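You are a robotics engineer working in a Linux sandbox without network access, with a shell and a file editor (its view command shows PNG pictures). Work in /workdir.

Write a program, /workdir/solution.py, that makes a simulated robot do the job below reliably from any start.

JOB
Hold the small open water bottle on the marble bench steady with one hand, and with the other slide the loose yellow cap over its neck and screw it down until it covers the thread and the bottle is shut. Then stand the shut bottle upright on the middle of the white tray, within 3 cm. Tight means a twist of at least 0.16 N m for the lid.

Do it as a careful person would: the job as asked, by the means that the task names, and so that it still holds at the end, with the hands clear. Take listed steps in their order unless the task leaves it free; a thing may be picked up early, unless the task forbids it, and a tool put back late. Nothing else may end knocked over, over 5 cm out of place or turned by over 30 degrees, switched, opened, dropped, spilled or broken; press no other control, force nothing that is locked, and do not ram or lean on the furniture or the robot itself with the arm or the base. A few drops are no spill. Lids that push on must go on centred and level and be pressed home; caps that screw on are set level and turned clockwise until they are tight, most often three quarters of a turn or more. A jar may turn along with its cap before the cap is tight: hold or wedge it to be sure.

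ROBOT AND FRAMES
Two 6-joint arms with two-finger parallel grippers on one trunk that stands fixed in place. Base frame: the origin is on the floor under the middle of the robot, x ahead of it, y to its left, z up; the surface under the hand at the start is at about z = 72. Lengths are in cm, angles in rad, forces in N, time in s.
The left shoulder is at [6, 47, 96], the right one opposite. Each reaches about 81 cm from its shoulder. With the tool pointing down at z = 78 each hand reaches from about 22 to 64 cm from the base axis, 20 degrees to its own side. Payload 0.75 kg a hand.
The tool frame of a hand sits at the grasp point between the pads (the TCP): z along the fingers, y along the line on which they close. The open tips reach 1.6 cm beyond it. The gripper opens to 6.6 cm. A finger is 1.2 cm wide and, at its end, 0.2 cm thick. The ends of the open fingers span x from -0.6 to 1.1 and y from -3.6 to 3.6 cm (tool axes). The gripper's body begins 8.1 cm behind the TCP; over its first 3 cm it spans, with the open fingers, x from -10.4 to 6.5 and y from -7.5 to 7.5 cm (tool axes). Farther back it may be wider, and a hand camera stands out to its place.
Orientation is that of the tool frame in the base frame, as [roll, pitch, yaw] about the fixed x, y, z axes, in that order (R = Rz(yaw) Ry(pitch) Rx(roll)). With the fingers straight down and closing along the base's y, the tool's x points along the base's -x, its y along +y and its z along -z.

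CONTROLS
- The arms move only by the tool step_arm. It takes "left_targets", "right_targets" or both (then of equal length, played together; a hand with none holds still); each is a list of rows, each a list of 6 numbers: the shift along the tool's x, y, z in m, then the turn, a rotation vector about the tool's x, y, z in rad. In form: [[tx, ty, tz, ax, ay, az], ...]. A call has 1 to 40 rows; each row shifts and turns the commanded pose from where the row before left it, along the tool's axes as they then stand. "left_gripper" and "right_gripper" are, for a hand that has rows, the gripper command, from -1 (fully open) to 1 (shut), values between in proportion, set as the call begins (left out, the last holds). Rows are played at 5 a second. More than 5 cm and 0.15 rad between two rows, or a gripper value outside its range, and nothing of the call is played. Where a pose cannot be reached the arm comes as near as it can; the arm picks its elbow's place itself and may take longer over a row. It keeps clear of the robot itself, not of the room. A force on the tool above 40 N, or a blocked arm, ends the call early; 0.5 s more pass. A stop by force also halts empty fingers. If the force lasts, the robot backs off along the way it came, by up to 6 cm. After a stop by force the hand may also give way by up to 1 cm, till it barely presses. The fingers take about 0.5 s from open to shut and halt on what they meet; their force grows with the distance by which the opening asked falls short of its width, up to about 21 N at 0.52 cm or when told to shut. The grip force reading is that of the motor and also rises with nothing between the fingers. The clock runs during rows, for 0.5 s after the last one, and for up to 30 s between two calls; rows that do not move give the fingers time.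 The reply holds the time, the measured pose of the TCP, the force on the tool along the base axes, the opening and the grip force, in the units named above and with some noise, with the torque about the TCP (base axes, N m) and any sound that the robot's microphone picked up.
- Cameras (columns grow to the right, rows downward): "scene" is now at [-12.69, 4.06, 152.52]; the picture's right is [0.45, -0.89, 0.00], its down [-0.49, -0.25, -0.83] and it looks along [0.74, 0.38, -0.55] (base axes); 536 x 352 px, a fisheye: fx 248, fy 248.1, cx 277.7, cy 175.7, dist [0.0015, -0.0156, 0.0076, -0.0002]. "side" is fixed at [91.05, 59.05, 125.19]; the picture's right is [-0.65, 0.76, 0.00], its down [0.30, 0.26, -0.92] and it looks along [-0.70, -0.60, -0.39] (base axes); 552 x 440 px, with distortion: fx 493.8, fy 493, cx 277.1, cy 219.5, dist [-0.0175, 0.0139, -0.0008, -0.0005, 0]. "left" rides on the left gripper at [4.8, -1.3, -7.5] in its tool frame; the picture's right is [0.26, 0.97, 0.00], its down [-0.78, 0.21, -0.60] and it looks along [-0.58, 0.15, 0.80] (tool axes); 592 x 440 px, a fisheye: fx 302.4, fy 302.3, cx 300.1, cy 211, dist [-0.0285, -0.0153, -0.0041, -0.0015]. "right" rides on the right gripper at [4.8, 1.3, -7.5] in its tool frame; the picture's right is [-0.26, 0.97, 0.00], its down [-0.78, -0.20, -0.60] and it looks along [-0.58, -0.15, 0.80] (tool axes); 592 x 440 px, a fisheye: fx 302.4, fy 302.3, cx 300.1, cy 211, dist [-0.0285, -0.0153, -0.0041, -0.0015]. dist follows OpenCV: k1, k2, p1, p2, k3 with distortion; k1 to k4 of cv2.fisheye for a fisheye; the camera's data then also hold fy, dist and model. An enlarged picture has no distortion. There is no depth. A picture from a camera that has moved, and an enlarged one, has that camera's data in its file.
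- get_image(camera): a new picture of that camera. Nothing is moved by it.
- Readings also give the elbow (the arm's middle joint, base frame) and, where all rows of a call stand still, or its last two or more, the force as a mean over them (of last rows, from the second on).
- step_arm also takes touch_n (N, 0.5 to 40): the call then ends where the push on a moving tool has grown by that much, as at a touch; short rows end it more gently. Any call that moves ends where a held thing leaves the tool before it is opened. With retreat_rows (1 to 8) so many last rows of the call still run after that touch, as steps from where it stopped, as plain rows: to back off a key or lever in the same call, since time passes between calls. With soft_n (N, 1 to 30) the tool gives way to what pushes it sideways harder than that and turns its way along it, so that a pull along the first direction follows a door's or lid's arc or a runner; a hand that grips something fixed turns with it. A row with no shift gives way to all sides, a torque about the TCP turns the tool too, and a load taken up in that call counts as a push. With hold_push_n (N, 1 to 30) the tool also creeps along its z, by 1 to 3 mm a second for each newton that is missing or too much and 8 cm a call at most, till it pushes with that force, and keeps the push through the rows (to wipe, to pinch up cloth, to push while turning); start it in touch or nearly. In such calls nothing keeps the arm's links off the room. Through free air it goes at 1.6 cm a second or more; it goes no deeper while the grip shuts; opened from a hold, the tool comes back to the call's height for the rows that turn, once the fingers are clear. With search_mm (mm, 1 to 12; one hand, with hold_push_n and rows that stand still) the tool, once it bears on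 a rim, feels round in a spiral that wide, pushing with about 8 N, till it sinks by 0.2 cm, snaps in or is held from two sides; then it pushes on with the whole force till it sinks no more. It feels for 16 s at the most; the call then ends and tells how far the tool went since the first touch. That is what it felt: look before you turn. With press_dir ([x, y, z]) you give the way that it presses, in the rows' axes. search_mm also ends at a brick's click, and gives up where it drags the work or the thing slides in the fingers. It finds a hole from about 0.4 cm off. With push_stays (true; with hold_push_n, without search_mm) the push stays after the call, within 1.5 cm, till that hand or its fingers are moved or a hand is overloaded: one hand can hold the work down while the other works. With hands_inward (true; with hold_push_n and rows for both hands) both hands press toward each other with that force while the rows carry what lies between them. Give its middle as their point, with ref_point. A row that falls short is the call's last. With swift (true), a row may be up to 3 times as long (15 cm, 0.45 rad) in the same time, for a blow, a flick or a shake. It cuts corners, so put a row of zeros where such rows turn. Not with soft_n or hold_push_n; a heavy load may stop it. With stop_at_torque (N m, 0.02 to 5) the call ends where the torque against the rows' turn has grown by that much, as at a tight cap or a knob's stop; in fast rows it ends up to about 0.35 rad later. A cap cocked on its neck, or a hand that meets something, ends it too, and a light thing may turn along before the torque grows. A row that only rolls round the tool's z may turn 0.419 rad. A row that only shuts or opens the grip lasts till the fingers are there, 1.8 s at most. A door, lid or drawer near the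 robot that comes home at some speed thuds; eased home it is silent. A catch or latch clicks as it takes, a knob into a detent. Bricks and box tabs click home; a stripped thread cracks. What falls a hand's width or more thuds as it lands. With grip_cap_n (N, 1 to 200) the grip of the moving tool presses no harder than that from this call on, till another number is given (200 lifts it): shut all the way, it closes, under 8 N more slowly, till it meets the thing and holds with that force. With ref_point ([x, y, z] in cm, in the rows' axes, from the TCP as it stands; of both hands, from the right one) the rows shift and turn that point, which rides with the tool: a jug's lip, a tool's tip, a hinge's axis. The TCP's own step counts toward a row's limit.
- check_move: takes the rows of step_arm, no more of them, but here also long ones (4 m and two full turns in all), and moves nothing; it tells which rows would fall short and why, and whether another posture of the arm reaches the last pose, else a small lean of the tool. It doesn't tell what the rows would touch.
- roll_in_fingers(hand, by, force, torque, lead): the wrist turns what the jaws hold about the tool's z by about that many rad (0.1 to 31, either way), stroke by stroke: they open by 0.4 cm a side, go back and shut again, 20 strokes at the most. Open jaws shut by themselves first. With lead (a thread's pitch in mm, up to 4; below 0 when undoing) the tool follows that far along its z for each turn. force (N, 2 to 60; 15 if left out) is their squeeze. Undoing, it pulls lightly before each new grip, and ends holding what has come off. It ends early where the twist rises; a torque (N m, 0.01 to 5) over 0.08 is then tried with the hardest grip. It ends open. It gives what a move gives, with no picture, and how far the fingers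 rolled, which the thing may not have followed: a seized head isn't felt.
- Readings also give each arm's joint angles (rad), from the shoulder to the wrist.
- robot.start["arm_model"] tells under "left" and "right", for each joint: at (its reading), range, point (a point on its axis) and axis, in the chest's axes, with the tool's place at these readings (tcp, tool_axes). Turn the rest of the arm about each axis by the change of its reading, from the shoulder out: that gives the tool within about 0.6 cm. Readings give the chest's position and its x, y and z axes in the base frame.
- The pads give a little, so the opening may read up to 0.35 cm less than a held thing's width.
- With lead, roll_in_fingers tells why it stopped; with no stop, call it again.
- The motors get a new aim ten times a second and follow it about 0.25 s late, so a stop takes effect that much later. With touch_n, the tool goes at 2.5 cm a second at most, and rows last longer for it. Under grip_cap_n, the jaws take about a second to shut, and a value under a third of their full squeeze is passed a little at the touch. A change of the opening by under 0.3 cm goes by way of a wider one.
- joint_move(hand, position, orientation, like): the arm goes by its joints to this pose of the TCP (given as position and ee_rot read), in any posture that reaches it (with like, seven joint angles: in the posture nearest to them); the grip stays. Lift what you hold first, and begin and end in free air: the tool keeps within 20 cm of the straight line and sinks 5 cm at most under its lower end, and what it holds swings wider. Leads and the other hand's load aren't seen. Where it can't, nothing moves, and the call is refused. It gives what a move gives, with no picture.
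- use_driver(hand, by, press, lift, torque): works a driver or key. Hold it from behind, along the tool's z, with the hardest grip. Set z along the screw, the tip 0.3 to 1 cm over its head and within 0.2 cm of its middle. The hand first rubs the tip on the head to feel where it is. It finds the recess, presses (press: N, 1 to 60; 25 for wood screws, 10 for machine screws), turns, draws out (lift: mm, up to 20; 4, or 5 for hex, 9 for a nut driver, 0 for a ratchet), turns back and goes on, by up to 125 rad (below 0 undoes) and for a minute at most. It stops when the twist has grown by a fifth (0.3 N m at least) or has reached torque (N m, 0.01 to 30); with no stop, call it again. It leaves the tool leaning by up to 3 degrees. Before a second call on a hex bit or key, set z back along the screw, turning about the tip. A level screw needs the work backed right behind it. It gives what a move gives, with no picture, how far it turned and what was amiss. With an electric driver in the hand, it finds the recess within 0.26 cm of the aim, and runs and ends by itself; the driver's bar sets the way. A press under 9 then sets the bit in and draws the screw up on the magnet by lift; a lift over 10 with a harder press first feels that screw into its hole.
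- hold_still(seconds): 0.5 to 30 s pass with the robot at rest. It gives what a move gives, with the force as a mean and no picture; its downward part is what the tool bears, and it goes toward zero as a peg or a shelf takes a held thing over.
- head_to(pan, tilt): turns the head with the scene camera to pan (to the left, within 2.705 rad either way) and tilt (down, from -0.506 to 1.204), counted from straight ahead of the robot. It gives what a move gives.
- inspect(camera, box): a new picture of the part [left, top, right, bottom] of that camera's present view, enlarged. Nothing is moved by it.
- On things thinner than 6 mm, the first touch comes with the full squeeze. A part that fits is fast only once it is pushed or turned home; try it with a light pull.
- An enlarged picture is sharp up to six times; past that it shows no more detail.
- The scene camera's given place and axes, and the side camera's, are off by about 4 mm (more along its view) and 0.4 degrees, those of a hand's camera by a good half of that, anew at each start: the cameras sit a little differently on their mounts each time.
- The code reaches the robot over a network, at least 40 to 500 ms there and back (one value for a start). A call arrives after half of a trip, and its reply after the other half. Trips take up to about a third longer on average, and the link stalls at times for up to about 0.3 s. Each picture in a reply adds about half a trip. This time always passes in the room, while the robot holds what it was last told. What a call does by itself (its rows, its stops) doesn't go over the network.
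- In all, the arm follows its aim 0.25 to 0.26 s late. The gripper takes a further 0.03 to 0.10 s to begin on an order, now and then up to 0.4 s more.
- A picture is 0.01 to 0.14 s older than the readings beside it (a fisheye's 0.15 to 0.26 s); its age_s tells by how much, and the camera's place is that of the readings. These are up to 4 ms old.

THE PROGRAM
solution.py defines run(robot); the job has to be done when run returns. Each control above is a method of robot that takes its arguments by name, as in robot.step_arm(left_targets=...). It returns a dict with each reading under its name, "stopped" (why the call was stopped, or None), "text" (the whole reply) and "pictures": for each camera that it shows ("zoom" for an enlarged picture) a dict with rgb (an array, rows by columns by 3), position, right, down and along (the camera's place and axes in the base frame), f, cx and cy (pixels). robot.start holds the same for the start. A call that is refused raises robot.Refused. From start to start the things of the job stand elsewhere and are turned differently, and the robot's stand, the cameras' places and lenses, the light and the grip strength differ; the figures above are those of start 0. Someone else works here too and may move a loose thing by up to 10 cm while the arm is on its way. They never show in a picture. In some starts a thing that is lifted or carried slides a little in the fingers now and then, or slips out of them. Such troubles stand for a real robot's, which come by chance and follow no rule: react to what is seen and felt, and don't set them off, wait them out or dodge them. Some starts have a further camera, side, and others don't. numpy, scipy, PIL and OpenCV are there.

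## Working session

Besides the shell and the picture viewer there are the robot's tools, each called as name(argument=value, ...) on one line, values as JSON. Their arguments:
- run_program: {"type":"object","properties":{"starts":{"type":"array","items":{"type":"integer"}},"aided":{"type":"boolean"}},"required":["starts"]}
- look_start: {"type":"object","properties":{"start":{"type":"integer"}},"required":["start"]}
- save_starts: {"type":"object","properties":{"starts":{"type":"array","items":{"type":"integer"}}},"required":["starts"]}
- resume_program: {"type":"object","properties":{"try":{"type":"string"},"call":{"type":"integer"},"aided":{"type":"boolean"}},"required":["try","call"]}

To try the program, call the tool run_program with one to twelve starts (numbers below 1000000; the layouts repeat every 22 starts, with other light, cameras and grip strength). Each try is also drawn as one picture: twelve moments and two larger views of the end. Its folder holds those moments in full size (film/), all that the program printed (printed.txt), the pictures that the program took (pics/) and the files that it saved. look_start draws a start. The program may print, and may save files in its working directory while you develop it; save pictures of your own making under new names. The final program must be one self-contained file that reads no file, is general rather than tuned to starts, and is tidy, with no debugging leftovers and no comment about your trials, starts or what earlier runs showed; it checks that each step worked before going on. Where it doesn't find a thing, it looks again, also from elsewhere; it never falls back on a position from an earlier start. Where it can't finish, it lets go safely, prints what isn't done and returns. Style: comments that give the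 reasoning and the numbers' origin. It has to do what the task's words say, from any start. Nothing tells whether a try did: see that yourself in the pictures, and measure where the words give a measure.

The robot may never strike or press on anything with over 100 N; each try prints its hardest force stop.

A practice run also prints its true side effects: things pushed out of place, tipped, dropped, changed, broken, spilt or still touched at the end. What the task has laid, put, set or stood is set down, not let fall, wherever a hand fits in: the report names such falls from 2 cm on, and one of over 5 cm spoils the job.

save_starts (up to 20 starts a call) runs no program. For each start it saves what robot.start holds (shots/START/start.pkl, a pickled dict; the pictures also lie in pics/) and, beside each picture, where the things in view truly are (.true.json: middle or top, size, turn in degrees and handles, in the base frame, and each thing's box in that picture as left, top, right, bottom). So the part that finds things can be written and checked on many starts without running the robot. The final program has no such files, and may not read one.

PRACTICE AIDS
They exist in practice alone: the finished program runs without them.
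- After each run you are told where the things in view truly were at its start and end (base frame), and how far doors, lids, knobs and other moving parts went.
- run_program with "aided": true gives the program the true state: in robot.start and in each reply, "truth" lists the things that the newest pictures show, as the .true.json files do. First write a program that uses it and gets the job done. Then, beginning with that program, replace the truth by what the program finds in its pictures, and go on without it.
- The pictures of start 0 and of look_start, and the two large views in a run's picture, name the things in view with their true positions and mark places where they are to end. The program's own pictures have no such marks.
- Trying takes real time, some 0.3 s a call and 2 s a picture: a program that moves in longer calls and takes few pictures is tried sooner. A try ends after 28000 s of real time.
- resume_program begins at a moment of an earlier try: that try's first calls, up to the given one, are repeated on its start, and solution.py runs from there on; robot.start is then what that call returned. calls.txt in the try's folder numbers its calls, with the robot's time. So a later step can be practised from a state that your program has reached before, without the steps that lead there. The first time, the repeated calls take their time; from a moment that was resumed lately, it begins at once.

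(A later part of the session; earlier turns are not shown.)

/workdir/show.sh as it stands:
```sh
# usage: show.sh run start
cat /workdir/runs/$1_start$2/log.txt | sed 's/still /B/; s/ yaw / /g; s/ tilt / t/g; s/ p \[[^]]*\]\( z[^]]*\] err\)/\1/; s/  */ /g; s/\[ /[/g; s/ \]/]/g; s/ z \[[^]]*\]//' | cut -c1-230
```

```bash
cd /workdir; cat dev/p1_vision.py; cat dev/p2_marble.py
```

```text
import cv2
import numpy as np
from scipy.optimize import least_squares
from scipy.spatial.transform import Rotation

# Sizes in cm, measured on the things and in enlarged pictures of them.
BENCH = 72.0                      # height of the marble
CAP_R, CAP_H = 1.58, 1.3
CAP_TOP_R, CAP_SHOULDER = 1.53, 0.55   # its rounded upper rim: radius, height over the middle
RING_R, RING_H = 1.59, 0.45       # the yellow band that stays under the thread
RING_UP = 19.85                   # its middle, over the bottle's foot
LIP_UP = 21.3
# The cap's middle over the band's: resting on the lip, over the neck, screwed home.
ON_LIP, SEATED, HOME = LIP_UP - RING_UP + CAP_H / 2, 1.42, 1.15
BODY_R = 3.2
LABEL_UP = (7.0, 11.5)
TRAY_SIZE, TRAY_RIM = (23.1, 29.7), 1.9
SPAN = 6.6                        # of the open fingers
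UP = np.array([0.0, 0.0, 1.0])


def turn_of(vector):
    return Rotation.from_rotvec(vector).as_matrix()


def vector_of(turn):
    return Rotation.from_matrix(turn).as_rotvec()


def unit(v):
    return v / np.linalg.norm(v, axis=-1, keepdims=True)


def circle(radius, count, height=0.0):
    a = np.arange(count) * 2 * np.pi / count
    return np.c_[radius * np.cos(a), radius * np.sin(a), np.full(count, height)]


# ---------------------------------------------------------------- pictures

class View:
    """A picture with its lens and the pose from which it was taken."""

    def __init__(self, picture):
        self.rgb = picture["rgb"].astype(np.float32)
        self.place = np.array(picture["position"], float)
        axes = np.c_[picture["right"], picture["down"], picture["along"]]
        self.axes = Rotation.from_matrix(axes).as_matrix()
        self.focal = np.array([picture["f"], picture.get("fy", picture["f"])])
        self.middle = np.array([picture["cx"], picture["cy"]]) - 0.5   # to pixel middles
        self.fisheye = picture["dist"] if picture.get("model") == "fisheye" else None

    def _bend(self, angle):
        return 1 + sum(k * angle ** (2 * i + 2) for i, k in enumerate(self.fisheye))

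    def pixels(self, points):
        c = (points - self.place) @ self.axes
        if self.fisheye is None:
            scale = 1 / np.maximum(c[..., 2], 1e-3)
        else:
            off = np.maximum(np.hypot(c[..., 0], c[..., 1]), 1e-9)
            angle = np.minimum(np.arctan2(off, c[..., 2]), 1.4)
            scale = angle * self._bend(angle) / off
        return c[..., :2] * scale[..., None] * self.focal + self.middle

    def rays(self, pixels):
        flat = (np.asarray(pixels, float) - self.middle) / self.focal
        if self.fisheye is not None:
            angle = bent = np.maximum(np.linalg.norm(flat, axis=-1), 1e-9)
            for _ in range(10):
                angle = np.minimum(bent / self._bend(angle), 1.4)
            flat = flat * (np.tan(angle) / bent)[..., None]
        return unit(np.concatenate([flat, np.ones_like(flat[..., :1])], -1)) @ self.axes.T

    def at_height(self, pixels, z):
        rays = self.rays(pixels)
        return self.place + rays * ((z - self.place[2]) / rays[..., 2])[..., None]

    def colours(self, points):
        return sample(self.rgb, self.pixels(points))


def sample(image, pixels):
    """Image values at a table of pixel places; black beyond the border."""
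    pixels = np.clip(pixels, -9, 9999).astype(np.float32)
    return cv2.remap(image, pixels[..., 0], pixels[..., 1], cv2.INTER_LINEAR)


def blue_share(rgb):
    """Blue over red: about 0.16 for the cap, 0.55 for marble, over 0.85 for white."""
    return (rgb[..., 2] + 2) / (rgb[..., 0] + 2)


def is_yellow(rgb):
    green = rgb[..., 1] / (rgb[..., 0] + 1)
    return (blue_share(rgb) < 0.33) & (green > 0.62) & (green < 1.0) & (rgb[..., 0] > 60)


def is_pale(rgb):
    return (blue_share(rgb) > 0.76) & (rgb[..., 2] > 60)


def yellow_pixels(view, most=3000):
    found = np.argwhere(is_yellow(view.rgb))[:, ::-1]
    return found[::len(found) // most + 1]


def on_bench(points):
    """Within the part of the bench that the arms can work on."""
    return (points[:, 0] > 17) & (points[:, 0] < 70) & (np.abs(points[:, 1]) < 55)


def find_cap(view, z=BENCH + CAP_H / 2):
    """The middle of a cap-sized yellow patch at this height, or None."""
    spots = view.at_height(yellow_pixels(view), z)
    spots = spots[on_bench(spots)]
    if not len(spots):
        return None
    inside = np.r_[circle(0.5, 6), circle(1.25, 18)]
    around = circle(2.6, 24)
    score = (is_yellow(view.colours(spots[:, None] + inside)).mean(1)
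             - is_yellow(view.colours(spots[:, None] + around)).mean(1))
    best = spots[score.argmax()]
    near = (score > score.max() - 0.1) & (np.linalg.norm(spots - best, axis=1) < 1.5)
    return spots[near].mean(0) if score.max() > 0.75 else None


def bottle_guesses(view):
    """Places, best first, where something pale and as slim as the bottle stands."""
    spots = np.mgrid[20:68, -45:45, 0:1].reshape(3, -1).T + BENCH * UP
    back = unit((view.place - spots) * [1, 1, 0])
    across = np.cross(UP, back)

    def pale(side, front, heights):
        base = spots + side * across + front * back
        return is_pale(view.colours(base[:, None] + heights[:, None] * UP)).mean(1)

    heights = np.arange(3.0, 12.0)
    score = (np.mean([pale(side, 2.5, heights) for side in (-2, 0, 2)], 0)
             - np.mean([pale(side, 0, heights) for side in (-4.5, 4.5)], 0)
             - 0.5 * pale(0, 0, np.array([-6.0, -5.0, 18.0, 19.0])))
    guesses = []
    while score.max() > 0.3 and len(guesses) < 4:
        guesses.append(spots[score.argmax()])
        score[np.linalg.norm(spots - guesses[-1], axis=1) < 6] = 0
    return guesses


def find_ring(view, foot, near=None):
    """The middle of the yellow band, or None. It is known by the label under it or, since a
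    hand may hide that, by being within 1 cm of a given place."""
    spots = view.at_height(yellow_pixels(view), foot + RING_UP)
    spots = spots[on_bench(spots)]
    if not len(spots):
        return None
    # Only the half that faces the camera shows plainly. Each yellow pixel is
    # tried as the nearest point of that half.
    back = unit((view.place - spots) * [1, 1, 0])
    across = np.cross(UP, back)
    spots = spots - RING_R * back

    def arc(radius, half_angle, drop=0.0):
        a = np.linspace(-half_angle, half_angle, 15)[:, None]
        rim = np.cos(a) * back[:, None] + np.sin(a) * across[:, None]
        return view.colours(spots[:, None] + radius * rim - drop * UP)

    band = is_yellow(arc(RING_R - 0.05, 1.4)).mean(1) - is_yellow(arc(RING_R + 0.4, 1.4, 0.4)).mean(1)
    label = np.mean([is_pale(arc(BODY_R, 0.8, RING_UP - up)).mean(1)
                     for up in np.linspace(*LABEL_UP, 4)], 0)
    score = band * (label > 0.5 if near is None else np.linalg.norm((spots - near)[:, :2], axis=1) < 1.0)
    return spots[score.argmax()] if score.max() > 0.5 else None


def find_tray(view):
    """The tray's middle and heading, or None. Dark parts (the robot) count neither way."""
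    cell = 0.5
    xs, ys = np.arange(0, 85, cell), np.arange(-35, 70, cell)
    grid = np.stack(np.broadcast_arrays(xs[:, None], ys, BENCH + TRAY_RIM), -1)
    rgb = view.colours(grid)
    vote = np.where(is_pale(rgb), 1, np.where((rgb[..., 0] > 60) & (blue_share(rgb) < 0.7), -1, 0))
    span = np.arange(-22, 22.1, cell)
    offsets = np.stack(np.broadcast_arrays(span[:, None], span, 0), -1)
    best = (0, None)
    for heading in np.radians(np.arange(0, 180, 3)):
        out = tray_distance(offsets, (np.zeros(3), heading))
        shape = np.where(out <= 0, 1, np.where(out < 2, -1, 0)).astype(np.float32)
        score = cv2.filter2D(vote.astype(np.float32), -1, shape, borderType=cv2.BORDER_CONSTANT)
        share = score.max() / np.abs(shape).sum()
        if share > best[0]:
            best = (share, (grid[np.unravel_index(score.argmax(), score.shape)], heading))
    return best[1] if best[0] > 0.55 else None


def tray_distance(points, tray):
    """How far points lie outside the tray's outline, seen from above; below 0 inside it."""
    middle, heading = tray
    beyond = np.abs(((points - middle) @ turn_of(heading * UP))[..., :2]) - np.array(TRAY_SIZE) / 2
    return np.linalg.norm(np.maximum(beyond, 0), axis=-1) + np.minimum(beyond.max(-1), 0)


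def fit_edges(view, rim, middle, axis, leeway, reaches):
    """Moves a round yellow thing till its outline lies on the yellow edges in the picture.

    rim(middle, axes) gives points of the outline and the way that is outward at each, both
    counted from the middle along the thing's own axes. leeway is how far the middle (cm, three
    numbers) and the axis (rad) may be off; reaches are the search widths (cm) of each round.
    Returns the middle, the axis and the share of the outline that was found.
    """
    axes = Rotation.align_vectors([axis], [UP])[0].as_matrix()
    change, spread = np.zeros(5), np.r_[leeway, leeway[-1]]
    yellowness = view.rgb[..., 0] * 0.55 - view.rgb[..., 2]      # zero on marble
    yellowness = cv2.GaussianBlur(np.maximum(yellowness, 0), (0, 0), 1.0)

    def pose(change):
        return middle + change[:3], axes @ turn_of([*change[3:], 0])

    def drawn(change, points):
        at, turned = pose(change)
        return view.pixels(at + points @ turned.T)

    for reach in reaches:
        points, outward = rim(*pose(change))
        start = drawn(change, points)
        per_cm = view.focal[0] / np.linalg.norm(pose(change)[0] - view.place)
        normal = unit(drawn(change, points + 0.01 * outward) - start)
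        steps = np.arange(-reach * per_cm, reach * per_cm + 0.1, 0.5)
        lines = start[:, None] + steps[:, None] * normal[:, None]
        profile = sample(yellowness, lines)
        fall = (profile[:, :-4] - profile[:, 4:]) * is_yellow(sample(view.rgb, lines[:, 2:-2] - 2.5 * normal[:, None]))
        best = np.clip(fall.argmax(1), 1, fall.shape[1] - 2)
        rows = np.arange(len(best))
        found = fall[rows, best] > 3
        if found.sum() < 10:
            return middle, axis, 0.0
        edge = steps[best + 2] + 0.5 * np.clip(peak_offset(*(fall[rows, best + k] for k in (-1, 0, 1))), -1, 1)

        def misses(change):
            return (((drawn(change, points) - start) * normal).sum(1) - edge)[found] / per_cm

        # Edges scatter by about 0.02 cm; neighbours share their errors, hence the loose 0.1.
        def costs(change):
            soft = max(0.02, reach / 6)
            miss = misses(change)
            return np.r_[np.sign(miss) * soft * np.sqrt(np.log1p((miss / soft) ** 2)) / 0.1, change / spread]

        change = least_squares(costs, change).x
    debug_fit(view, drawn(change, points), (start + edge[:, None] * normal)[found])  #DBG
    at, turned = pose(change)
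    return at, turned[:, 2], (np.abs(misses(change)) < 0.05).sum() / len(points)


def fit_cap(view, middle, axis, leeway, reaches=(0.5, 0.25, 0.12)):
    """The cap seen from above: its lower rim bounds it in front, its upper rim behind."""
    def rim(at, axes):
        outward = circle(1, 72)
        facing = outward @ unit((view.place - at) @ axes * [1, 1, 0])
        points = np.where(facing[:, None] > 0, CAP_R * outward - CAP_H / 2 * UP,
                          CAP_TOP_R * outward + CAP_SHOULDER * UP)
        keep = np.abs(facing) > 0.2
        return points[keep], outward[keep]
    return fit_edges(view, rim, middle, axis, leeway, reaches)


def fit_ring(view, middle, leeway, reaches=(0.5, 0.25, 0.12)):
    """The band seen from above: the lower edge of the half that faces the camera."""
    def rim(at, axes):
        outward = circle(1, 120)
        outward = outward[outward @ unit((view.place - at) @ axes * [1, 1, 0]) > 0]
        return RING_R * outward - RING_H / 2 * UP, outward
    middle, _, share = fit_edges(view, rim, middle, UP, (*leeway, 1e-4), reaches)
    return middle, share


def best_shift(view, image, outline, outward, rounds):
    """The shift that lays an outline where the image is lower inside it than outside.

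    Each round tries a grid round the last result: (step, steps each way per axis, distance
    of the samples from the outline). Returns the shift and the mean contrast there.
    """
    image, shift = cv2.GaussianBlur(image, (0, 0), 1.0), np.zeros(3)
    for step, counts, apart in rounds:
        shifts = shift + step * np.mgrid[tuple(np.s_[-n:n + 1] for n in counts)].reshape(3, -1).T
        outside, inside = (sample(image, view.pixels(shifts[:, None] + outline + way * outward))
                           for way in (apart, -apart))
        contrast = (outside - inside).mean(1)
        shift = shifts[contrast.argmax()]
    return shift, contrast.max()


def find_neck(view, guess, capped):
    """The band's middle as seen from below, by the outline of the yellow, or None."""
    outward = circle(1, 48)
    facing = outward @ unit((view.place - guess) * [1, 1, 0])
    front, sides = outward[facing > 0], outward[np.abs(facing + 0.15) < 0.35]
    radius, height = (CAP_TOP_R, HOME + CAP_SHOULDER) if capped else (RING_R, RING_H / 2)
    outline = guess + np.r_[radius * front + height * UP, RING_R * sides - RING_H / 4 * UP]
    shift, contrast = best_shift(view, np.minimum(blue_share(view.rgb), 0.65), outline, np.r_[front, sides],
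                                 ((0.15, (17, 17, 7), 0.14), (0.04, (9, 9, 9), 0.08)))
    print("   neck score", round(float(contrast), 3), shift)  #DBG
    return guess + shift if contrast > 0.1 else None


def find_tips(view, place, axes):
    """How far the open, dark fingertips lie from where the camera's data put them (tool axes)."""
    corners = np.array([[-0.25, 0, 0.9], [-0.1, 0, 1.6], [0.85, 0, 1.6], [1.08, 0, 0.9]])
    edges = np.diff(corners, axis=0)
    outline = (corners[:-1, None] + np.linspace(0.1, 0.9, 6)[:, None] * edges[:, None]).reshape(-1, 3)
    outline = np.r_[outline + [0, SPAN / 2, 0], outline - [0, SPAN / 2, 0]]
    outward = np.tile(np.repeat(unit(np.cross(edges, [0, 1, 0])), 6, 0), (2, 1))
    shift, contrast = best_shift(view, np.log(view.rgb.sum(2) + 30), place + outline @ axes.T,
                                 outward @ axes.T, ((0.08, (10, 10, 10), 0.1), (0.02, (6, 6, 6), 0.1)))
    print("   tips", round(float(contrast), 3), shift @ axes)  #DBG
    return shift @ axes if contrast > 0.4 else np.zeros(3)


def peak_offset(before, peak, after):
    """Where a parabola through three samples has its top."""
    return 0.5 * (before - after) / np.minimum(before - 2 * peak + after, -1e-9)


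class Marble:
    """The veins of the bench as the head camera sees them: a map to find a hand camera by.

    The arms' readings are off by degrees, the head camera only by tenths of one. So a hand
    picture is laid flat on the bench and its pose is changed till the veins meet the map's.
    """

    CELL = 0.15
    XS, YS = np.arange(18, 85, CELL), np.arange(-66, 48, CELL)

    def __init__(self, views):
        self.grid = np.stack(np.broadcast_arrays(self.XS[:, None], self.YS, BENCH), -1)
        veins, seen = zip(*map(self.veins, views))
        self.map = sum(veins) / np.maximum(sum(seen), 1)

    def veins(self, view):
        """Fine contrast of the marble seen from above, and where marble is seen at all."""
        rgb = cv2.GaussianBlur(view.colours(self.grid), (0, 0), 1.0) + 1
        share, light = blue_share(rgb), rgb.sum(2)
        seen = (share > 0.38) & (share < 0.74) & (light > 120)
        seen = cv2.erode(seen.astype(np.uint8), np.ones((5, 5), np.uint8)).astype(np.float32)
        grey = np.log(rgb[..., 1] + rgb[..., 2]) * seen
        smooth = cv2.GaussianBlur(grey, (0, 0), 6) / (cv2.GaussianBlur(seen, (0, 0), 6) + 1e-6)
        return np.clip((grey - smooth) * seen, -0.06, 0.06), seen   # clipped: shadows' edges

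    def matches(self, view, half, reach):
        """Pairs of places: a patch of the picture, and where the map has that patch."""
        veins, seen = self.veins(view)
        pairs = []
        for i in range(half, len(self.XS) - half, half):
            for j in range(half, len(self.YS) - half, half):
                box = np.s_[i - half:i + half, j - half:j + half]
                if seen[box].mean() < 0.8:
                    continue
                top, left = max(i - half - reach, 0), max(j - half - reach, 0)
                area = self.map[top:i + half + reach, left:j + half + reach]
                fit = cv2.matchTemplate(area, veins[box], cv2.TM_CCORR)
                a, b = np.unravel_index(fit.argmax(), fit.shape)
                if not (0 < a < fit.shape[0] - 1 and 0 < b < fit.shape[1] - 1):
                    continue
                full = np.linalg.norm(veins[box]) * np.linalg.norm(area[a:a + 2 * half, b:b + 2 * half])
                if fit[a, b] > 0.45 * full:
                    slip = [top + a + half - i + peak_offset(*fit[a - 1:a + 2, b]),
                            left + b + half - j + peak_offset(*fit[a, b - 1:b + 2]), 0]
                    pairs.append((self.grid[i, j], self.grid[i, j] + self.CELL * np.array(slip)))
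        return np.array(pairs)

    def locate(self, view):
        """Puts the view at its true pose. False, with the view unchanged, if it can't."""
        place, axes = view.place, view.axes
        # A nod of a few degrees stretches a slanting view past matching, so several are tried.
        for nod in (0, 0.05, -0.05, 0.1, -0.1):
            view.place, view.axes = place, turn_of(nod * unit(np.cross(UP, axes[:, 2]))) @ axes
            if self.refine(view):
                return True
        view.place, view.axes = place, axes
        return False

    def refine(self, view):
        place, axes = view.place, view.axes
        change = np.zeros(6)
        for half, reach, slack in ((24, 44, 3.0), (16, 8, 1.2), (16, 4, 0.8)):   # in cells
            pairs = self.matches(view, half, reach)
            if len(pairs) < 12:
                return False
            rays = (pairs[:, 0] - view.place) @ view.axes

            def misses(change):
                eye, way = place + change[3:], rays @ (turn_of(change[:3]) @ axes).T
                hit = eye + way * ((BENCH - eye[2]) / way[:, 2])[:, None]
                return (hit - pairs[:, 1])[:, :2] / self.CELL

            for scale in (10 * slack, 3 * slack, slack):
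                change = least_squares(lambda c: np.r_[misses(c).ravel(), c[:3] * 10, c[3:]],
                                       change, loss="cauchy", f_scale=scale).x
            view.place, view.axes = place + change[3:], turn_of(change[:3]) @ axes
        good = np.linalg.norm(misses(change), axis=1) < 1.5
        self.last = (int(good.sum()), len(good))  #DBG
        return good.sum() >= 50 and good.mean() > 0.5
```

```bash
cd /workdir; sh show.sh 027 21 | grep -n -i -E "sight|trouble|align|seat" | head -60; echo; sh show.sh 027 20 | grep -n -i -E "sight|trouble|seat|>>" | head -60
```

```text
51: sight cap [36.47 -6.86 96.26] [0.17 0.01] 0.89 ring [36.24 -6.98 91.89] 0.73 off [0.24 0.11 4.37] in tool [-0.08 0.01 1.16] B[36.0, -6.5, 82.7] -121.0 t0; lid [36.0, -6.5, 95.9] 105.0 t0;
52:[127.8] align right p [36.32 -6.89 96.28] F [14.1 19.7 2.3] T [-0.37 0.18 0.06] w 3.0 33.2 B[36.0, -6.5, 82.7] -121.0 t0; lid [35.8, -6.6, 94.7] 105.0 t0;
53: sight cap [36.28 -6.96 95.13] [0.07 -0.15] 0.82 ring [36.25 -6.97 91.88] 0.67 off [0.02 0.01 3.26] in tool [-0.07 0.04 1.15] B[36.0, -6.5, 82.7] -121.0 t0; lid [35.8, -6.6, 94.7] 105.0 t0;
54:[130.8] align right p [36.24 -6.93 95.49] F [4.1 3.6 6.] T [-0.19 0.25 -0.04] w 3.0 32.6 B[36.0, -6.5, 82.7] -121.0 t0; lid [35.7, -6.6, 94.0] 105.0 t0;
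55: sight cap [36.23 -7.02 94.35] [-0.18 -0.21] 0.84 ring [35.54 -7.16 91.9] 0.72 off [0.69 0.14 2.44] in tool [-0.05 0.08 1.15] B[36.0, -6.5, 82.7] -121.0 t0; lid [35.7, -6.6, 94.0] 105.0 t0;
56:[133.8] align right p [35.56 -7.12 95.5] F [14. 17.5 2.9] T [-0.23 0.34 -0.01] w 3.0 33.0 B[36.0, -6.5, 82.7] -121.0 t0; lid [35.1, -6.8, 94.0] 105.0 t0;
57: sight cap [35.52 -7.2 94.39] [-0.22 -0.28] 0.82 ring [34.83 -7.37 91.9] 0.77 off [0.7 0.16 2.49] in tool [-0.07 0.06 1.11] B[36.0, -6.5, 82.7] -121.0 t0; lid [35.1, -6.8, 94.0] 105.0 t0;
58:[136.9] align right p [34.8 -7.3 95.51] F [9.4 12.7 -0.8] T [-0.05 -0.05 0.04] w 3.0 33.3 B[36.0, -6.5, 82.7] -121.0 t0; lid [34.3, -7.0, 94.0] 104.0 t0;
59: sight cap [34.77 -7.4 94.34] [-0.37 -0.49] 0.85 ring [34.1 -7.53 91.91] 0.78 off [0.67 0.13 2.43] in tool [-0.08 0.07 1.17] B[36.0, -6.5, 82.7] -121.0 t0; lid [34.3, -7.0, 94.0] 104.0 t0;
60:[140.0] align right p [33.93 -7.55 95.49] F [11.8 16.3 0.4] T [0.26 -0.09 -0.03] w 3.0 33.2 B[36.0, -6.5, 82.7] -121.0 t0; lid [33.4, -7.3, 94.0] 104.0 t0;
61: sight cap [33.88 -7.66 94.37] [0.11 -0.22] 0.84 ring [33.19 -7.83 91.9] 0.77 off [0.7 0.16 2.47] in tool [-0.09 0.08 1.12] B[36.0, -6.5, 82.7] -121.0 t0; lid [33.4, -7.3, 94.0] 104.0 t0;
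62:[142.8] align right p [32.99 -7.93 95.36] F [12.5 17.8 1.8] T [-0.28 0.24 0.05] w 3.0 32.6 B[36.0, -6.5, 82.7] -121.0 t0; lid [32.5, -7.7, 93.8] 104.0 t1;
63: sight cap [32.96 -8.05 94.24] [0.29 0.23] 0.81 ring [32.28 -8.23 91.89] 0.75 off [0.68 0.18 2.35] in tool [-0.07 0.08 1.12] B[36.0, -6.5, 82.7] -121.0 t0; lid [32.5, -7.7, 93.8] 104.0 t1;
64:[145.7] align right p [32.22 -8.19 95.32] F [12.4 16.5 1.3] T [-0.36 0.18 0.04] w 3.0 33.4 B[36.0, -6.5, 82.7] -121.0 t0; lid [31.8, -7.9, 93.8] 105.0 t0;
65: sight cap [32.17 -8.29 94.22] [0.08 -0.22] 0.81 ring [31.5 -8.45 91.88] 0.63 off [0.67 0.16 2.34] in tool [-0.09 0.06 1.1] B[36.0, -6.5, 82.7] -121.0 t0; lid [31.8, -7.9, 93.8] 105.0 t0;
66:[148.6] align right p [31.44 -8.49 95.39] F [11.9 16.9 2.4] T [-0.36 0.22 0.03] w 3.0 32.5 B[36.0, -6.5, 82.7] -121.0 t0; lid [31.0, -8.2, 93.9] 105.0 t0;
67: sight cap [31.4 -8.58 94.27] [-0.07 -0.24] 0.81 ring [30.72 -8.75 91.88] 0.65 off [0.68 0.17 2.39] in tool [-0.07 0.06 1.12] B[36.0, -6.5, 82.7] -121.0 t0; lid [31.0, -8.2, 93.9] 105.0 t0;
68:[151.4] align right p [30.66 -8.77 95.37] F [11. 15.8 1.4] T [-0.35 0.22 0.04] w 3.0 33.0 B[36.0, -6.5, 82.7] -121.0 t0; lid [30.2, -8.5, 93.8] 105.0 t0;
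69: sight cap [30.6 -8.84 94.26] [-0.05 -0.29] 0.81 ring [29.92 -9. 91.89] 0.63 off [0.68 0.16 2.37] in tool [-0.08 0.03 1.12] B[36.0, -6.5, 82.7] -121.0 t0; lid [30.2, -8.5, 93.8] 105.0 t0;
70:[154.4] align right p [29.84 -9.05 95.46] F [10.5 16.5 0.7] T [-0.27 0.28 0.05] w 3.0 33.4 B[36.0, -6.5, 82.7] -121.0 t0; lid [29.4, -8.8, 93.9] 105.0 t0;
71: sight cap [29.79 -9.13 94.32] [-0.07 -0.25] 0.76 ring [29.1 -9.3 91.89] 0.7 off [0.69 0.18 2.43] in tool [-0.08 0.04 1.14] B[36.0, -6.5, 82.7] -121.0 t0; lid [29.4, -8.8, 93.9] 105.0 t0;
72:[157.4] align right p [29.02 -9.26 95.53] F [10.5 16.4 0.5] T [-0.32 0.24 0.01] w 3.0 32.8 B[36.0, -6.5, 82.7] -121.0 t0; lid [28.6, -9.0, 94.0] 105.0 t0;
73: sight cap [29. -9.34 94.4] [-0.13 -0.37] 0.76 ring [28.28 -9.51 91.9] 0.73 off [0.71 0.17 2.5] in tool [-0.06 0.06 1.13] B[36.0, -6.5, 82.7] -121.0 t0; lid [28.6, -9.0, 94.0] 105.0 t0;
74:[160.2] align right p [28.18 -9.62 95.54] F [9.9 15.5 0.7] T [-0.43 0.12 0.05] w 3.0 32.5 B[36.0, -6.5, 82.7] -122.0 t0; lid [27.8, -9.4, 94.0] 105.0 t0;
75: sight cap [28.15 -9.72 94.4] [0.04 -0.65] 0.77 ring [27.44 -9.89 91.91] 0.75 off [0.71 0.17 2.5] in tool [-0.07 0.08 1.14] B[36.0, -6.5, 82.7] -122.0 t0; lid [27.8, -9.4, 94.0] 105.0 t0;
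76:[163.1] align right p [27.27 -9.97 95.59] F [5.4 9.3 -2.6] T [0.03 -0.14 0.03] w 3.0 32.7 B[36.0, -6.5, 82.7] -122.0 t0; lid [26.9, -9.7, 94.0] 105.0 t0;
77: sight cap [27.25 -10.03 94.45] [-0.22 -0.55] 0.77 ring [26.54 -10.18 91.9] 0.73 off [0.72 0.15 2.54] in tool [-0.04 0.05 1.15] B[36.0, -6.5, 82.7] -122.0 t0; lid [26.9, -9.7, 94.0] 105.0 t0;
78:[165.9] align right p [26.44 -10.3 95.56] F [10.1 15.4 0.4] T [-0.39 0.16 0.06] w 3.0 32.5 B[36.0, -6.5, 82.7] -122.0 t0; lid [26.1, -10.0, 94.0] 105.0 t0;
79: sight cap [26.44 -10.38 94.44] [-0.09 -0.38] 0.76 ring [25.75 -10.53 91.92] 0.72 off [0.69 0.15 2.52] in tool [-0.04 0.07 1.13] B[36.0, -6.5, 82.7] -122.0 t0; lid [26.1, -10.0, 94.0] 105.0 t0;
80:[168.8] align right p [25.55 -10.58 95.61] F [8.4 14. 1.1] T [-0.36 0.18 0.04] w 3.0 32.7 B[36.0, -6.5, 82.7] -122.0 t0; lid [25.1, -10.3, 94.1] 105.0 t0;
81: sight cap [25.49 -10.63 94.45] [-0.15 -0.4] 0.79 ring [24.77 -10.79 91.91] 0.73 off [0.72 0.15 2.54] in tool [-0.08 0.02 1.16] B[36.0, -6.5, 82.7] -122.0 t0; lid [25.1, -10.3, 94.1] 105.0 t0;
82:[171.6] align right p [24.5 -10.88 95.63] F [9.7 14. 1.3] T [-0.36 0.21 0.03] w 3.0 32.8 B[36.0, -6.5, 82.7] -122.0 t0; lid [24.1, -10.6, 94.1] 105.0 t0;
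83: sight cap [24.48 -10.97 94.48] [-0.15 -0.53] 0.82 ring [23.75 -11.12 91.91] 0.68 off [0.73 0.14 2.58] in tool [-0.06 0.08 1.15] B[36.0, -6.5, 82.7] -122.0 t0; lid [24.1, -10.6, 94.1] 105.0 t0;
84:[174.4] align right p [23.51 -11.17 95.69] F [7.9 14.8 1.] T [-0.35 0.27 0.03] w 3.0 32.6 B[36.0, -6.5, 82.7] -122.0 t0; lid [23.2, -10.9, 94.1] 105.0 t0;
85: sight cap [23.47 -11.24 94.53] [-0.07 -0.56] 0.81 ring [22.73 -11.43 91.9] 0.6 off [0.74 0.19 2.63] in tool [-0.07 0.05 1.16] B[36.0, -6.5, 82.7] -122.0 t0; lid [23.2, -10.9, 94.1] 105.0 t0;
86:[177.2] align right p [22.58 -11.71 95.65] F [6.7 14.8 0.2] T [-0.34 0.24 0.02] w 3.0 33.2 B[36.0, -6.5, 82.7] -122.0 t0; lid [22.2, -11.4, 94.1] 105.0 t0;
87: sight cap [22.54 -11.75 94.53] [-0.11 -0.54] 0.84 ring [21.8 -11.94 91.9] 0.63 off [0.75 0.18 2.63] in tool [-0.06 0.02 1.12] B[36.0, -6.5, 82.7] -122.0 t0; lid [22.2, -11.4, 94.1] 105.0 t0;
88:[180.1] align right p [21.71 -12.09 95.68] F [6.2 14.2 0.6] T [-0.32 0.26 0.] w 3.0 32.9 B[36.0, -6.5, 82.7] -122.0 t0; lid [21.4, -11.9, 94.1] 105.0 t1;
89: sight cap [21.67 -12.17 94.55] [-0.2 -0.53] 0.81 ring [20.92 -12.35 91.9] 0.62 off [0.75 0.19 2.65] in tool [-0.07 0.05 1.13] B[36.0, -6.5, 82.7] -122.0 t0; lid [21.4, -11.9, 94.1] 105.0 t1;
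90:[183.0] align right p [20.87 -12.42 95.72] F [7.1 14.8 1.2] T [-0.33 0.25 -0.02] w 3.0 33.2 B[36.0, -6.5, 82.7] -122.0 t0; lid [20.5, -12.2, 94.2] 105.0 t1;
91:TROUBLE: the cap does not slide over the neck B[36.0, -6.5, 82.7] -122.0 t0; lid [20.5, -12.2, 94.2] 105.0 t1;

17: >> stopped in row 1 (right hand): the held thing left the tool; the commanded pose is now the measured one ["right joints allow a turn about the tool's z of: [3.142, -2.967]", 'stopped in row 1 (right hand): the held thing left t
19:TROUBLE: the right hand was stopped on its way B[31.6, -10.8, 82.7] -168.0 t2; lid [39.0, -15.0, 72.6] -90.0 t0;
71: sight cap [30.35 -3.93 96.19] [-0.14 -0.45] 0.81 ring [30.13 -4.02 91.89] 0.83 off [0.22 0.1 4.29] in tool [-0.01 -0.02 1.18] B[29.7, -4.4, 82.7] -162.0 t0; lid [29.8, -4.3, 95.9] 81.0 t1;
73: sight cap [30.07 -3.89 95.11] [-0.18 -0.68] 0.89 ring [30.14 -4.02 91.89] 0.83 off [-0.07 0.13 3.22] in tool [-0.01 -0.05 1.19] B[29.7, -4.4, 82.7] -162.0 t0; lid [29.5, -4.2, 94.9] 81.0 t1;
75: sight cap [30.12 -3.94 94.53] [-0.09 -0.81] 0.85 ring [30.11 -4.03 91.89] 0.8 off [0. 0.09 2.65] in tool [-0.02 -0.06 1.21] B[29.7, -4.4, 82.7] -162.0 t0; lid [29.6, -4.3, 94.3] 81.0 t1;
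77: sight cap [30.14 -4.08 94.32] [0.01 -0.58] 0.87 ring [30.15 -4.03 91.87] 0.8 off [-0.02 -0.05 2.45] in tool [0.04 -0.04 1.22] B[29.7, -4.4, 82.7] -162.0 t0; lid [29.6, -4.4, 94.1] 81.0 t1;
79:[132.8] seat right err [0.24 0.06 0.84] F [7.6 9.6 21.2] T [-0.25 0.15 -0.03] w 2.98 32.7 B[29.8, -4.3, 82.7] -161.0 t1; lid [29.8, -4.3, 93.9] 81.0 t1;
80:[134.7] seat right err [0.15 0.05 0.21] F [1.8 -0.2 18.8] T [0.28 0.21 -0.07] w 2.98 32.7 B[29.7, -4.3, 82.7] -162.0 t0; lid [29.7, -4.3, 93.3] 81.0 t0;
81: sight cap [29.97 -4.14 93.9] [0.5 0.19] 0.81 ring [29.87 -4.09 91.86] 0.82 off [0.1 -0.05 2.04] in tool [0.02 -0.04 1.17] B[29.6, -4.4, 82.7] -162.0 t0; lid [29.4, -4.5, 93.6] 82.0 t1;
83: sight cap [29.97 -4.1 93.81] [0.39 0.09] 0.81 ring [29.9 -4.08 91.89] 0.78 off [0.07 -0.02 1.92] in tool [0. -0.05 1.17] B[29.6, -4.4, 82.6] -162.0 t0; lid [29.4, -4.4, 93.6] 82.0 t1;
85:[139.8] seat right err [0.06 -0.05 0.26] F [12. 17.5 7.5] T [-0.33 0.38 0.] w 2.98 32.4 B[29.5, -4.4, 82.7] -162.0 t0; lid [29.4, -4.5, 93.3] 82.0 t1;
86:[141.2] seat right err [0.17 0. 0.25] F [10. 10.3 20.] T [-0.36 0.53 -0.01] w 2.98 32.5 B[29.5, -4.4, 82.7] -162.0 t0; lid [29.5, -4.4, 93.3] 82.0 t1;
87: sight cap [29.36 -3.71 94.26] [0.28 -0.36] 0.85 ring [29.91 -4.06 91.89] 0.8 off [-0.55 0.35 2.37] in tool [0.03 -0.08 1.18] B[29.6, -4.4, 82.7] -162.0 t0; lid [28.8, -4.1, 94.0] 82.0 t0;
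89: sight cap [29.59 -3.87 94.19] [0.32 -0.65] 0.84 ring [29.92 -4.07 91.87] 0.78 off [-0.33 0.2 2.32] in tool [0.01 -0.05 1.16] B[29.6, -4.4, 82.7] -162.0 t0; lid [29.0, -4.2, 94.0] 83.0 t0;
91: sight cap [30.24 -4.16 94.28] [-0.05 -0.41] 0.77 ring [29.95 -4.04 91.89] 0.78 off [0.29 -0.11 2.39] in tool [0.02 -0.06 1.18] B[29.6, -4.4, 82.7] -162.0 t0; lid [29.7, -4.5, 94.0] 82.0 t1;
93: sight cap [30.13 -4.09 94.46] [-0.05 -0.49] 0.84 ring [29.93 -4.05 91.89] 0.85 off [0.2 -0.04 2.57] in tool [0.03 -0.05 1.15] B[29.6, -4.4, 82.7] -162.0 t0; lid [29.6, -4.4, 94.2] 82.0 t1;
95: sight cap [30.03 -4.17 94.18] [0.18 -0.18] 0.81 ring [29.92 -4.08 91.86] 0.83 off [0.11 -0.09 2.32] in tool [-0.01 -0.03 1.16] B[29.6, -4.4, 82.6] -162.0 t0; lid [29.5, -4.5, 93.9] 82.0 t1;
97: sight cap [29.88 -4.2 93.79] [0.19 -0.09] 0.81 ring [29.78 -4.11 91.85] 0.85 off [0.1 -0.09 1.94] in tool [-0.02 -0.07 1.18] B[29.5, -4.5, 82.7] -162.0 t0; lid [29.3, -4.6, 93.6] 82.0 t1;
99: sight cap [29.82 -4.23 93.83] [0.13 -0.08] 0.81 ring [29.74 -4.15 91.89] 0.85 off [0.08 -0.07 1.94] in tool [-0.03 -0.07 1.19] B[29.5, -4.5, 82.7] -162.0 t0; lid [29.3, -4.6, 93.6] 82.0 t1;
101: sight cap [29.73 -4.19 94.2] [0.41 0.09] 0.84 ring [29.67 -4.17 91.88] 0.78 off [0.06 -0.02 2.32] in tool [-0.02 -0.07 1.17] B[29.5, -4.5, 82.7] -162.0 t1; lid [29.2, -4.6, 94.0] 82.0 t1;
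103:[156.7] seat right err [-0.33 0.03 0.89] F [9.8 18.8 5.8] T [-0.4 0.28 -0.01] w 2.98 32.3 B[29.6, -4.4, 82.6] -162.0 t0; lid [28.8, -4.5, 93.9] 82.0 t1;
104:[158.7] seat right err [-0.25 0.05 0.89] F [-11. -15.8 0.6] T [0.33 -0.23 -0.02] w 2.98 32.4 B[29.6, -4.4, 82.7] -161.0 t0; lid [28.9, -4.4, 94.0] 82.0 t1;
105: sight cap [29.71 -4.25 94.21] [0.1 -0.06] 0.84 ring [30.02 -4.08 91.87] 0.78 off [-0.31 -0.16 2.35] in tool [-0.01 -0.02 1.16] B[29.6, -4.4, 82.7] -161.0 t0; lid [29.1, -4.6, 94.0] 82.0 t1;
107: sight cap [29.97 -3.99 94.19] [0.03 -0.36] 0.81 ring [30.02 -4.04 91.89] 0.78 off [-0.04 0.05 2.29] in tool [-0. -0.04 1.19] B[29.6, -4.4, 82.7] -161.0 t0; lid [29.4, -4.4, 93.9] 82.0 t1;
109:[163.6] seat right err [0.09 0.09 0.83] F [3.1 9.9 26.4] T [-0.63 0.23 -0.06] w 2.98 31.3 B[29.7, -4.4, 82.7] -161.0 t0; lid [29.5, -4.2, 93.9] 82.0 t1;
110:[165.4] seat right err [0.17 0.15 0.69] F [5.2 13.6 32.2] T [-0.66 0.18 -0.09] w 3.01 33.4 B[29.7, -4.4, 82.7] -161.0 t1; lid [29.6, -4.2, 93.9] 82.0 t3;
111: sight cap [30.09 -3.92 94.11] [0.06 -0.44] 0.81 ring [30.04 -4.05 91.89] 0.77 off [0.05 0.13 2.21] in tool [0.03 -0.06 1.09] B[29.6, -4.4, 82.7] -161.0 t0; lid [29.5, -4.3, 93.8] 82.0 t3;
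113: sight cap [30. -4.2 94.06] [0.63 0.13] 0.8 ring [29.89 -4.12 91.88] 0.85 off [0.11 -0.08 2.18] in tool [-0.05 -0.02 1.1] B[29.6, -4.4, 82.7] -161.0 t0; lid [29.5, -4.5, 93.8] 82.0 t4;
115: sight cap [29.91 -4.27 93.66] [0.72 0.4] 0.75 ring [29.72 -4.24 91.88] 0.78 off [0.19 -0.03 1.78] in tool [-0.04 -0.06 1.1] B[29.5, -4.5, 82.7] -162.0 t1; lid [29.4, -4.6, 93.4] 82.0 t4;
117: sight cap [29.83 -4.31 93.65] [0.37 0.37] 0.75 ring [29.63 -4.26 91.86] 0.88 off [0.2 -0.04 1.78] in tool [-0.02 -0.05 1.1] B[29.4, -4.5, 82.7] -162.0 t1; lid [29.3, -4.7, 93.4] 82.0 t4;
119:TROUBLE: the cap does not slide over the neck B[29.4, -4.6, 82.7] -162.0 t1; lid [29.1, -4.7, 93.4] 82.0 t4;
146: sight cap [30.02 -4.17 96.23] [-0.03 -0.45] 0.84 ring [29.91 -4.26 91.9] 0.82 off [0.11 0.09 4.33] in tool [-0.04 -0.02 1.17] B[29.6, -4.5, 82.7] -160.0 t0; lid [29.5, -4.5, 96.0] 83.0 t0;
148: sight cap [30.07 -4.06 95.3] [0.01 -0.63] 0.81 ring [29.96 -4.21 91.88] 0.83 off [0.1 0.14 3.42] in tool [0.03 -0.04 1.15] B[29.6, -4.5, 82.7] -160.0 t0; lid [29.6, -4.4, 95.1] 83.0 t0;
150: sight cap [29.95 -4.2 94.23] [0.11 -0.58] 0.84 ring [29.95 -4.21 91.89] 0.82 off [-0. 0. 2.34] in tool [0.01 -0.07 1.15] B[29.6, -4.5, 82.7] -160.0 t0; lid [29.5, -4.5, 94.0] 83.0 t0;
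152:[263.9] seat right err [0.14 0.09 0.81] F [6.8 12.4 21.3] T [-0.41 0.16 -0.06] w 2.98 32.9 B[29.7, -4.5, 82.7] -160.0 t1; lid [29.6, -4.4, 93.9] 83.0 t1;
153:[265.7] seat right err [0.13 0.03 0.21] F [0. -1.8 15.7] T [0.27 0.05 -0.07] w 2.98 33.0 B[29.6, -4.5, 82.7] -160.0 t0; lid [29.6, -4.5, 93.3] 83.0 t0;
154: sight cap [30.04 -4.21 93.49] [0.03 0.15] 0.71 ring [29.56 -4.3 91.86] 0.63 off [0.48 0.09 1.64] in tool [0.04 -0.05 1.19] B[29.6, -4.5, 82.7] -160.0 t0; lid [29.5, -4.5, 93.3] 83.0 t0;
156: sight cap [29.59 -4.43 93.5] [0.28 0.5] 0.69 ring [29.4 -4.41 91.87] 0.83 off [0.18 -0.02 1.63] in tool [-0.01 -0.05 1.19] B[29.4, -4.6, 82.7] -161.0 t1; lid [29.1, -4.7, 93.3] 83.0 t1;
158: sight cap [29.35 -4.58 93.55] [0.43 0.49] 0.77 ring [29.16 -4.52 91.83] 0.9 off [0.2 -0.06 1.72] in tool [0.01 -0.09 1.2] B[29.2, -4.7, 82.7] -161.0 t2; lid [28.9, -4.9, 93.4] 84.0 t2;
160: sight cap [29.06 -4.76 94.01] [0.19 0.13] 0.81 ring [29.04 -4.66 91.89] 0.82 off [0.02 -0.09 2.12] in tool [0.02 -0.04 1.19] B[29.1, -4.8, 82.7] -161.0 t2; lid [28.6, -5.1, 93.8] 83.0 t2;
162: sight cap [28.83 -4.71 94.3] [0.2 -0.01] 0.81 ring [28.78 -4.6 91.89] 0.77 off [0.04 -0.11 2.41] in tool [-0.11 -0.21 1.06] B[29.1, -4.8, 82.7] -161.0 t2; lid [28.5, -5.1, 94.0] 84.0 t2;
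164: sight cap [28.43 -4.64 94.39] [0.37 -0.64] 0.82 ring [29.82 -4.46 91.87] 0.8 off [-1.39 -0.18 2.52] in tool [-0. -0.05 1.18] B[29.4, -4.6, 82.7] -160.0 t1; lid [27.9, -5.0, 94.2] 84.0 t2;
166: sight cap [29.63 -4.4 94.68] [0.06 -0.85] 0.84 ring [29.8 -4.45 91.88] 0.8 off [-0.17 0.05 2.8] in tool [0.01 -0. 1.2] B[29.5, -4.6, 82.7] -160.0 t1; lid [29.1, -4.7, 94.5] 84.0 t3;
168: sight cap [29.78 -4.55 94.33] [-0.21 -0.48] 0.81 ring [29.81 -4.42 91.9] 0.8 off [-0.02 -0.13 2.43] in tool [0.01 -0.05 1.2] B[29.5, -4.6, 82.7] -160.0 t1; lid [29.3, -4.9, 94.2] 83.0 t3;
170: sight cap [29.81 -4.5 94.21] [0.08 -0.16] 0.82 ring [29.8 -4.43 91.87] 0.77 off [0.01 -0.07 2.33] in tool [0.02 -0.05 1.18] B[29.5, -4.6, 82.7] -160.0 t1; lid [29.3, -4.8, 94.0] 84.0 t2;
172:[284.2] seat right err [0.19 -0. 0.19] F [9.2 13.4 16.9] T [-0.4 0.55 -0.01] w 2.98 33.0 B[29.5, -4.6, 82.7] -160.0 t1; lid [29.5, -4.7, 93.3] 83.0 t1;
173:[285.4] seat right err [0.18 0.01 0.19] F [7.2 9.5 18.6] T [-0.3 0.49 -0.05] w 2.98 33.3 B[29.5, -4.6, 82.7] -160.0 t1; lid [29.5, -4.7, 93.3] 83.0 t1;
174: sight cap [29.57 -4.46 93.96] [0.03 -0.] 0.82 ring [29.54 -4.43 91.9] 0.8 off [0.03 -0.02 2.05] in tool [0.01 -0.08 1.15] B[29.3, -4.7, 82.7] -161.0 t1; lid [29.1, -4.8, 93.8] 83.0 t0;
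176:[289.1] seat right err [0.2 0.03 0.19] F [4.6 4.5 13.9] T [-0.33 0.1 0.04] w 2.98 33.1 B[29.3, -4.6, 82.7] -161.0 t1; lid [29.2, -4.7, 93.3] 83.0 t1;
177:[290.4] seat right err [0.19 0.04 0.19] F [8. 8.1 18.8] T [-0.44 0.05 0.04] w 2.98 32.6 B[29.3, -4.6, 82.7] -160.0 t1; lid [29.2, -4.7, 93.3] 83.0 t1;
178: sight cap [29.4 -4.57 93.9] [0.4 -0.18] 0.84 ring [29.34 -4.51 91.88] 0.85 off [0.06 -0.06 2.02] in tool [0.02 -0.02 1.12] B[29.2, -4.7, 82.7] -161.0 t1; lid [28.9, -4.9, 93.7] 83.0 t0;
180: sight cap [28.9 -4.31 94.3] [0.33 0.04] 0.85 ring [29.66 -4.44 91.88] 0.8 off [-0.76 0.13 2.43] in tool [0.04 -0.04 1.14] B[29.3, -4.7, 82.7] -160.0 t1; lid [28.4, -4.6, 94.1] 84.0 t0;
182: sight cap [29.39 -4.31 94.37] [0.1 -0.59] 0.84 ring [29.7 -4.42 91.89] 0.82 off [-0.32 0.11 2.47] in tool [0.02 -0.01 1.15] B[29.4, -4.6, 82.7] -160.0 t1; lid [28.9, -4.6, 94.2] 84.0 t1;
184: sight cap [29.74 -4.45 94.26] [0.32 -0.28] 0.84 ring [29.71 -4.37 91.89] 0.78 off [0.02 -0.08 2.37] in tool [0.04 -0.05 1.15] B[29.4, -4.6, 82.7] -160.0 t1; lid [29.2, -4.8, 94.1] 83.0 t1;
186: sight cap [29.82 -4.29 94.47] [0.18 -0.58] 0.85 ring [29.7 -4.37 91.89] 0.77 off [0.12 0.08 2.58] in tool [0.02 -0.04 1.16] B[29.4, -4.6, 82.7] -160.0 t1; lid [29.3, -4.6, 94.3] 83.0 t1;
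188: sight cap [29.85 -4.23 94.53] [-0.17 -0.64] 0.79 ring [29.71 -4.37 91.89] 0.8 off [0.13 0.14 2.64] in tool [0.02 -0.06 1.15] B[29.4, -4.6, 82.7] -160.0 t1; lid [29.3, -4.6, 94.3] 83.0 t1;
190: sight cap [29.56 -4.34 94.23] [0.27 -0.46] 0.85 ring [29.7 -4.37 91.9] 0.78 off [-0.14 0.04 2.34] in tool [-0.01 -0.06 1.15] B[29.4, -4.6, 82.7] -160.0 t1; lid [29.1, -4.7, 94.1] 84.0 t1;
192:TROUBLE: the cap does not slide over the neck B[29.4, -4.6, 82.7] -160.0 t1; lid [29.3, -4.7, 94.2] 83.0 t1;
219: sight cap [29.84 -4.29 96.26] [-0.27 -0.56] 0.86 ring [29.69 -4.29 91.89] 0.87 off [0.14 0. 4.37] in tool [0.17 -0.05 1.29] B[29.4, -4.7, 82.7] -159.0 t0; lid [29.3, -4.7, 96.2] 85.0 t0;
221: sight cap [29.7 -4.13 95.3] [-0.5 -0.72] 0.86 ring [29.71 -4.29 91.89] 0.87 off [-0.01 0.16 3.41] in tool [0.18 -0.07 1.31] B[29.4, -4.7, 82.7] -159.0 t0; lid [29.2, -4.5, 95.2] 85.0 t1;
```

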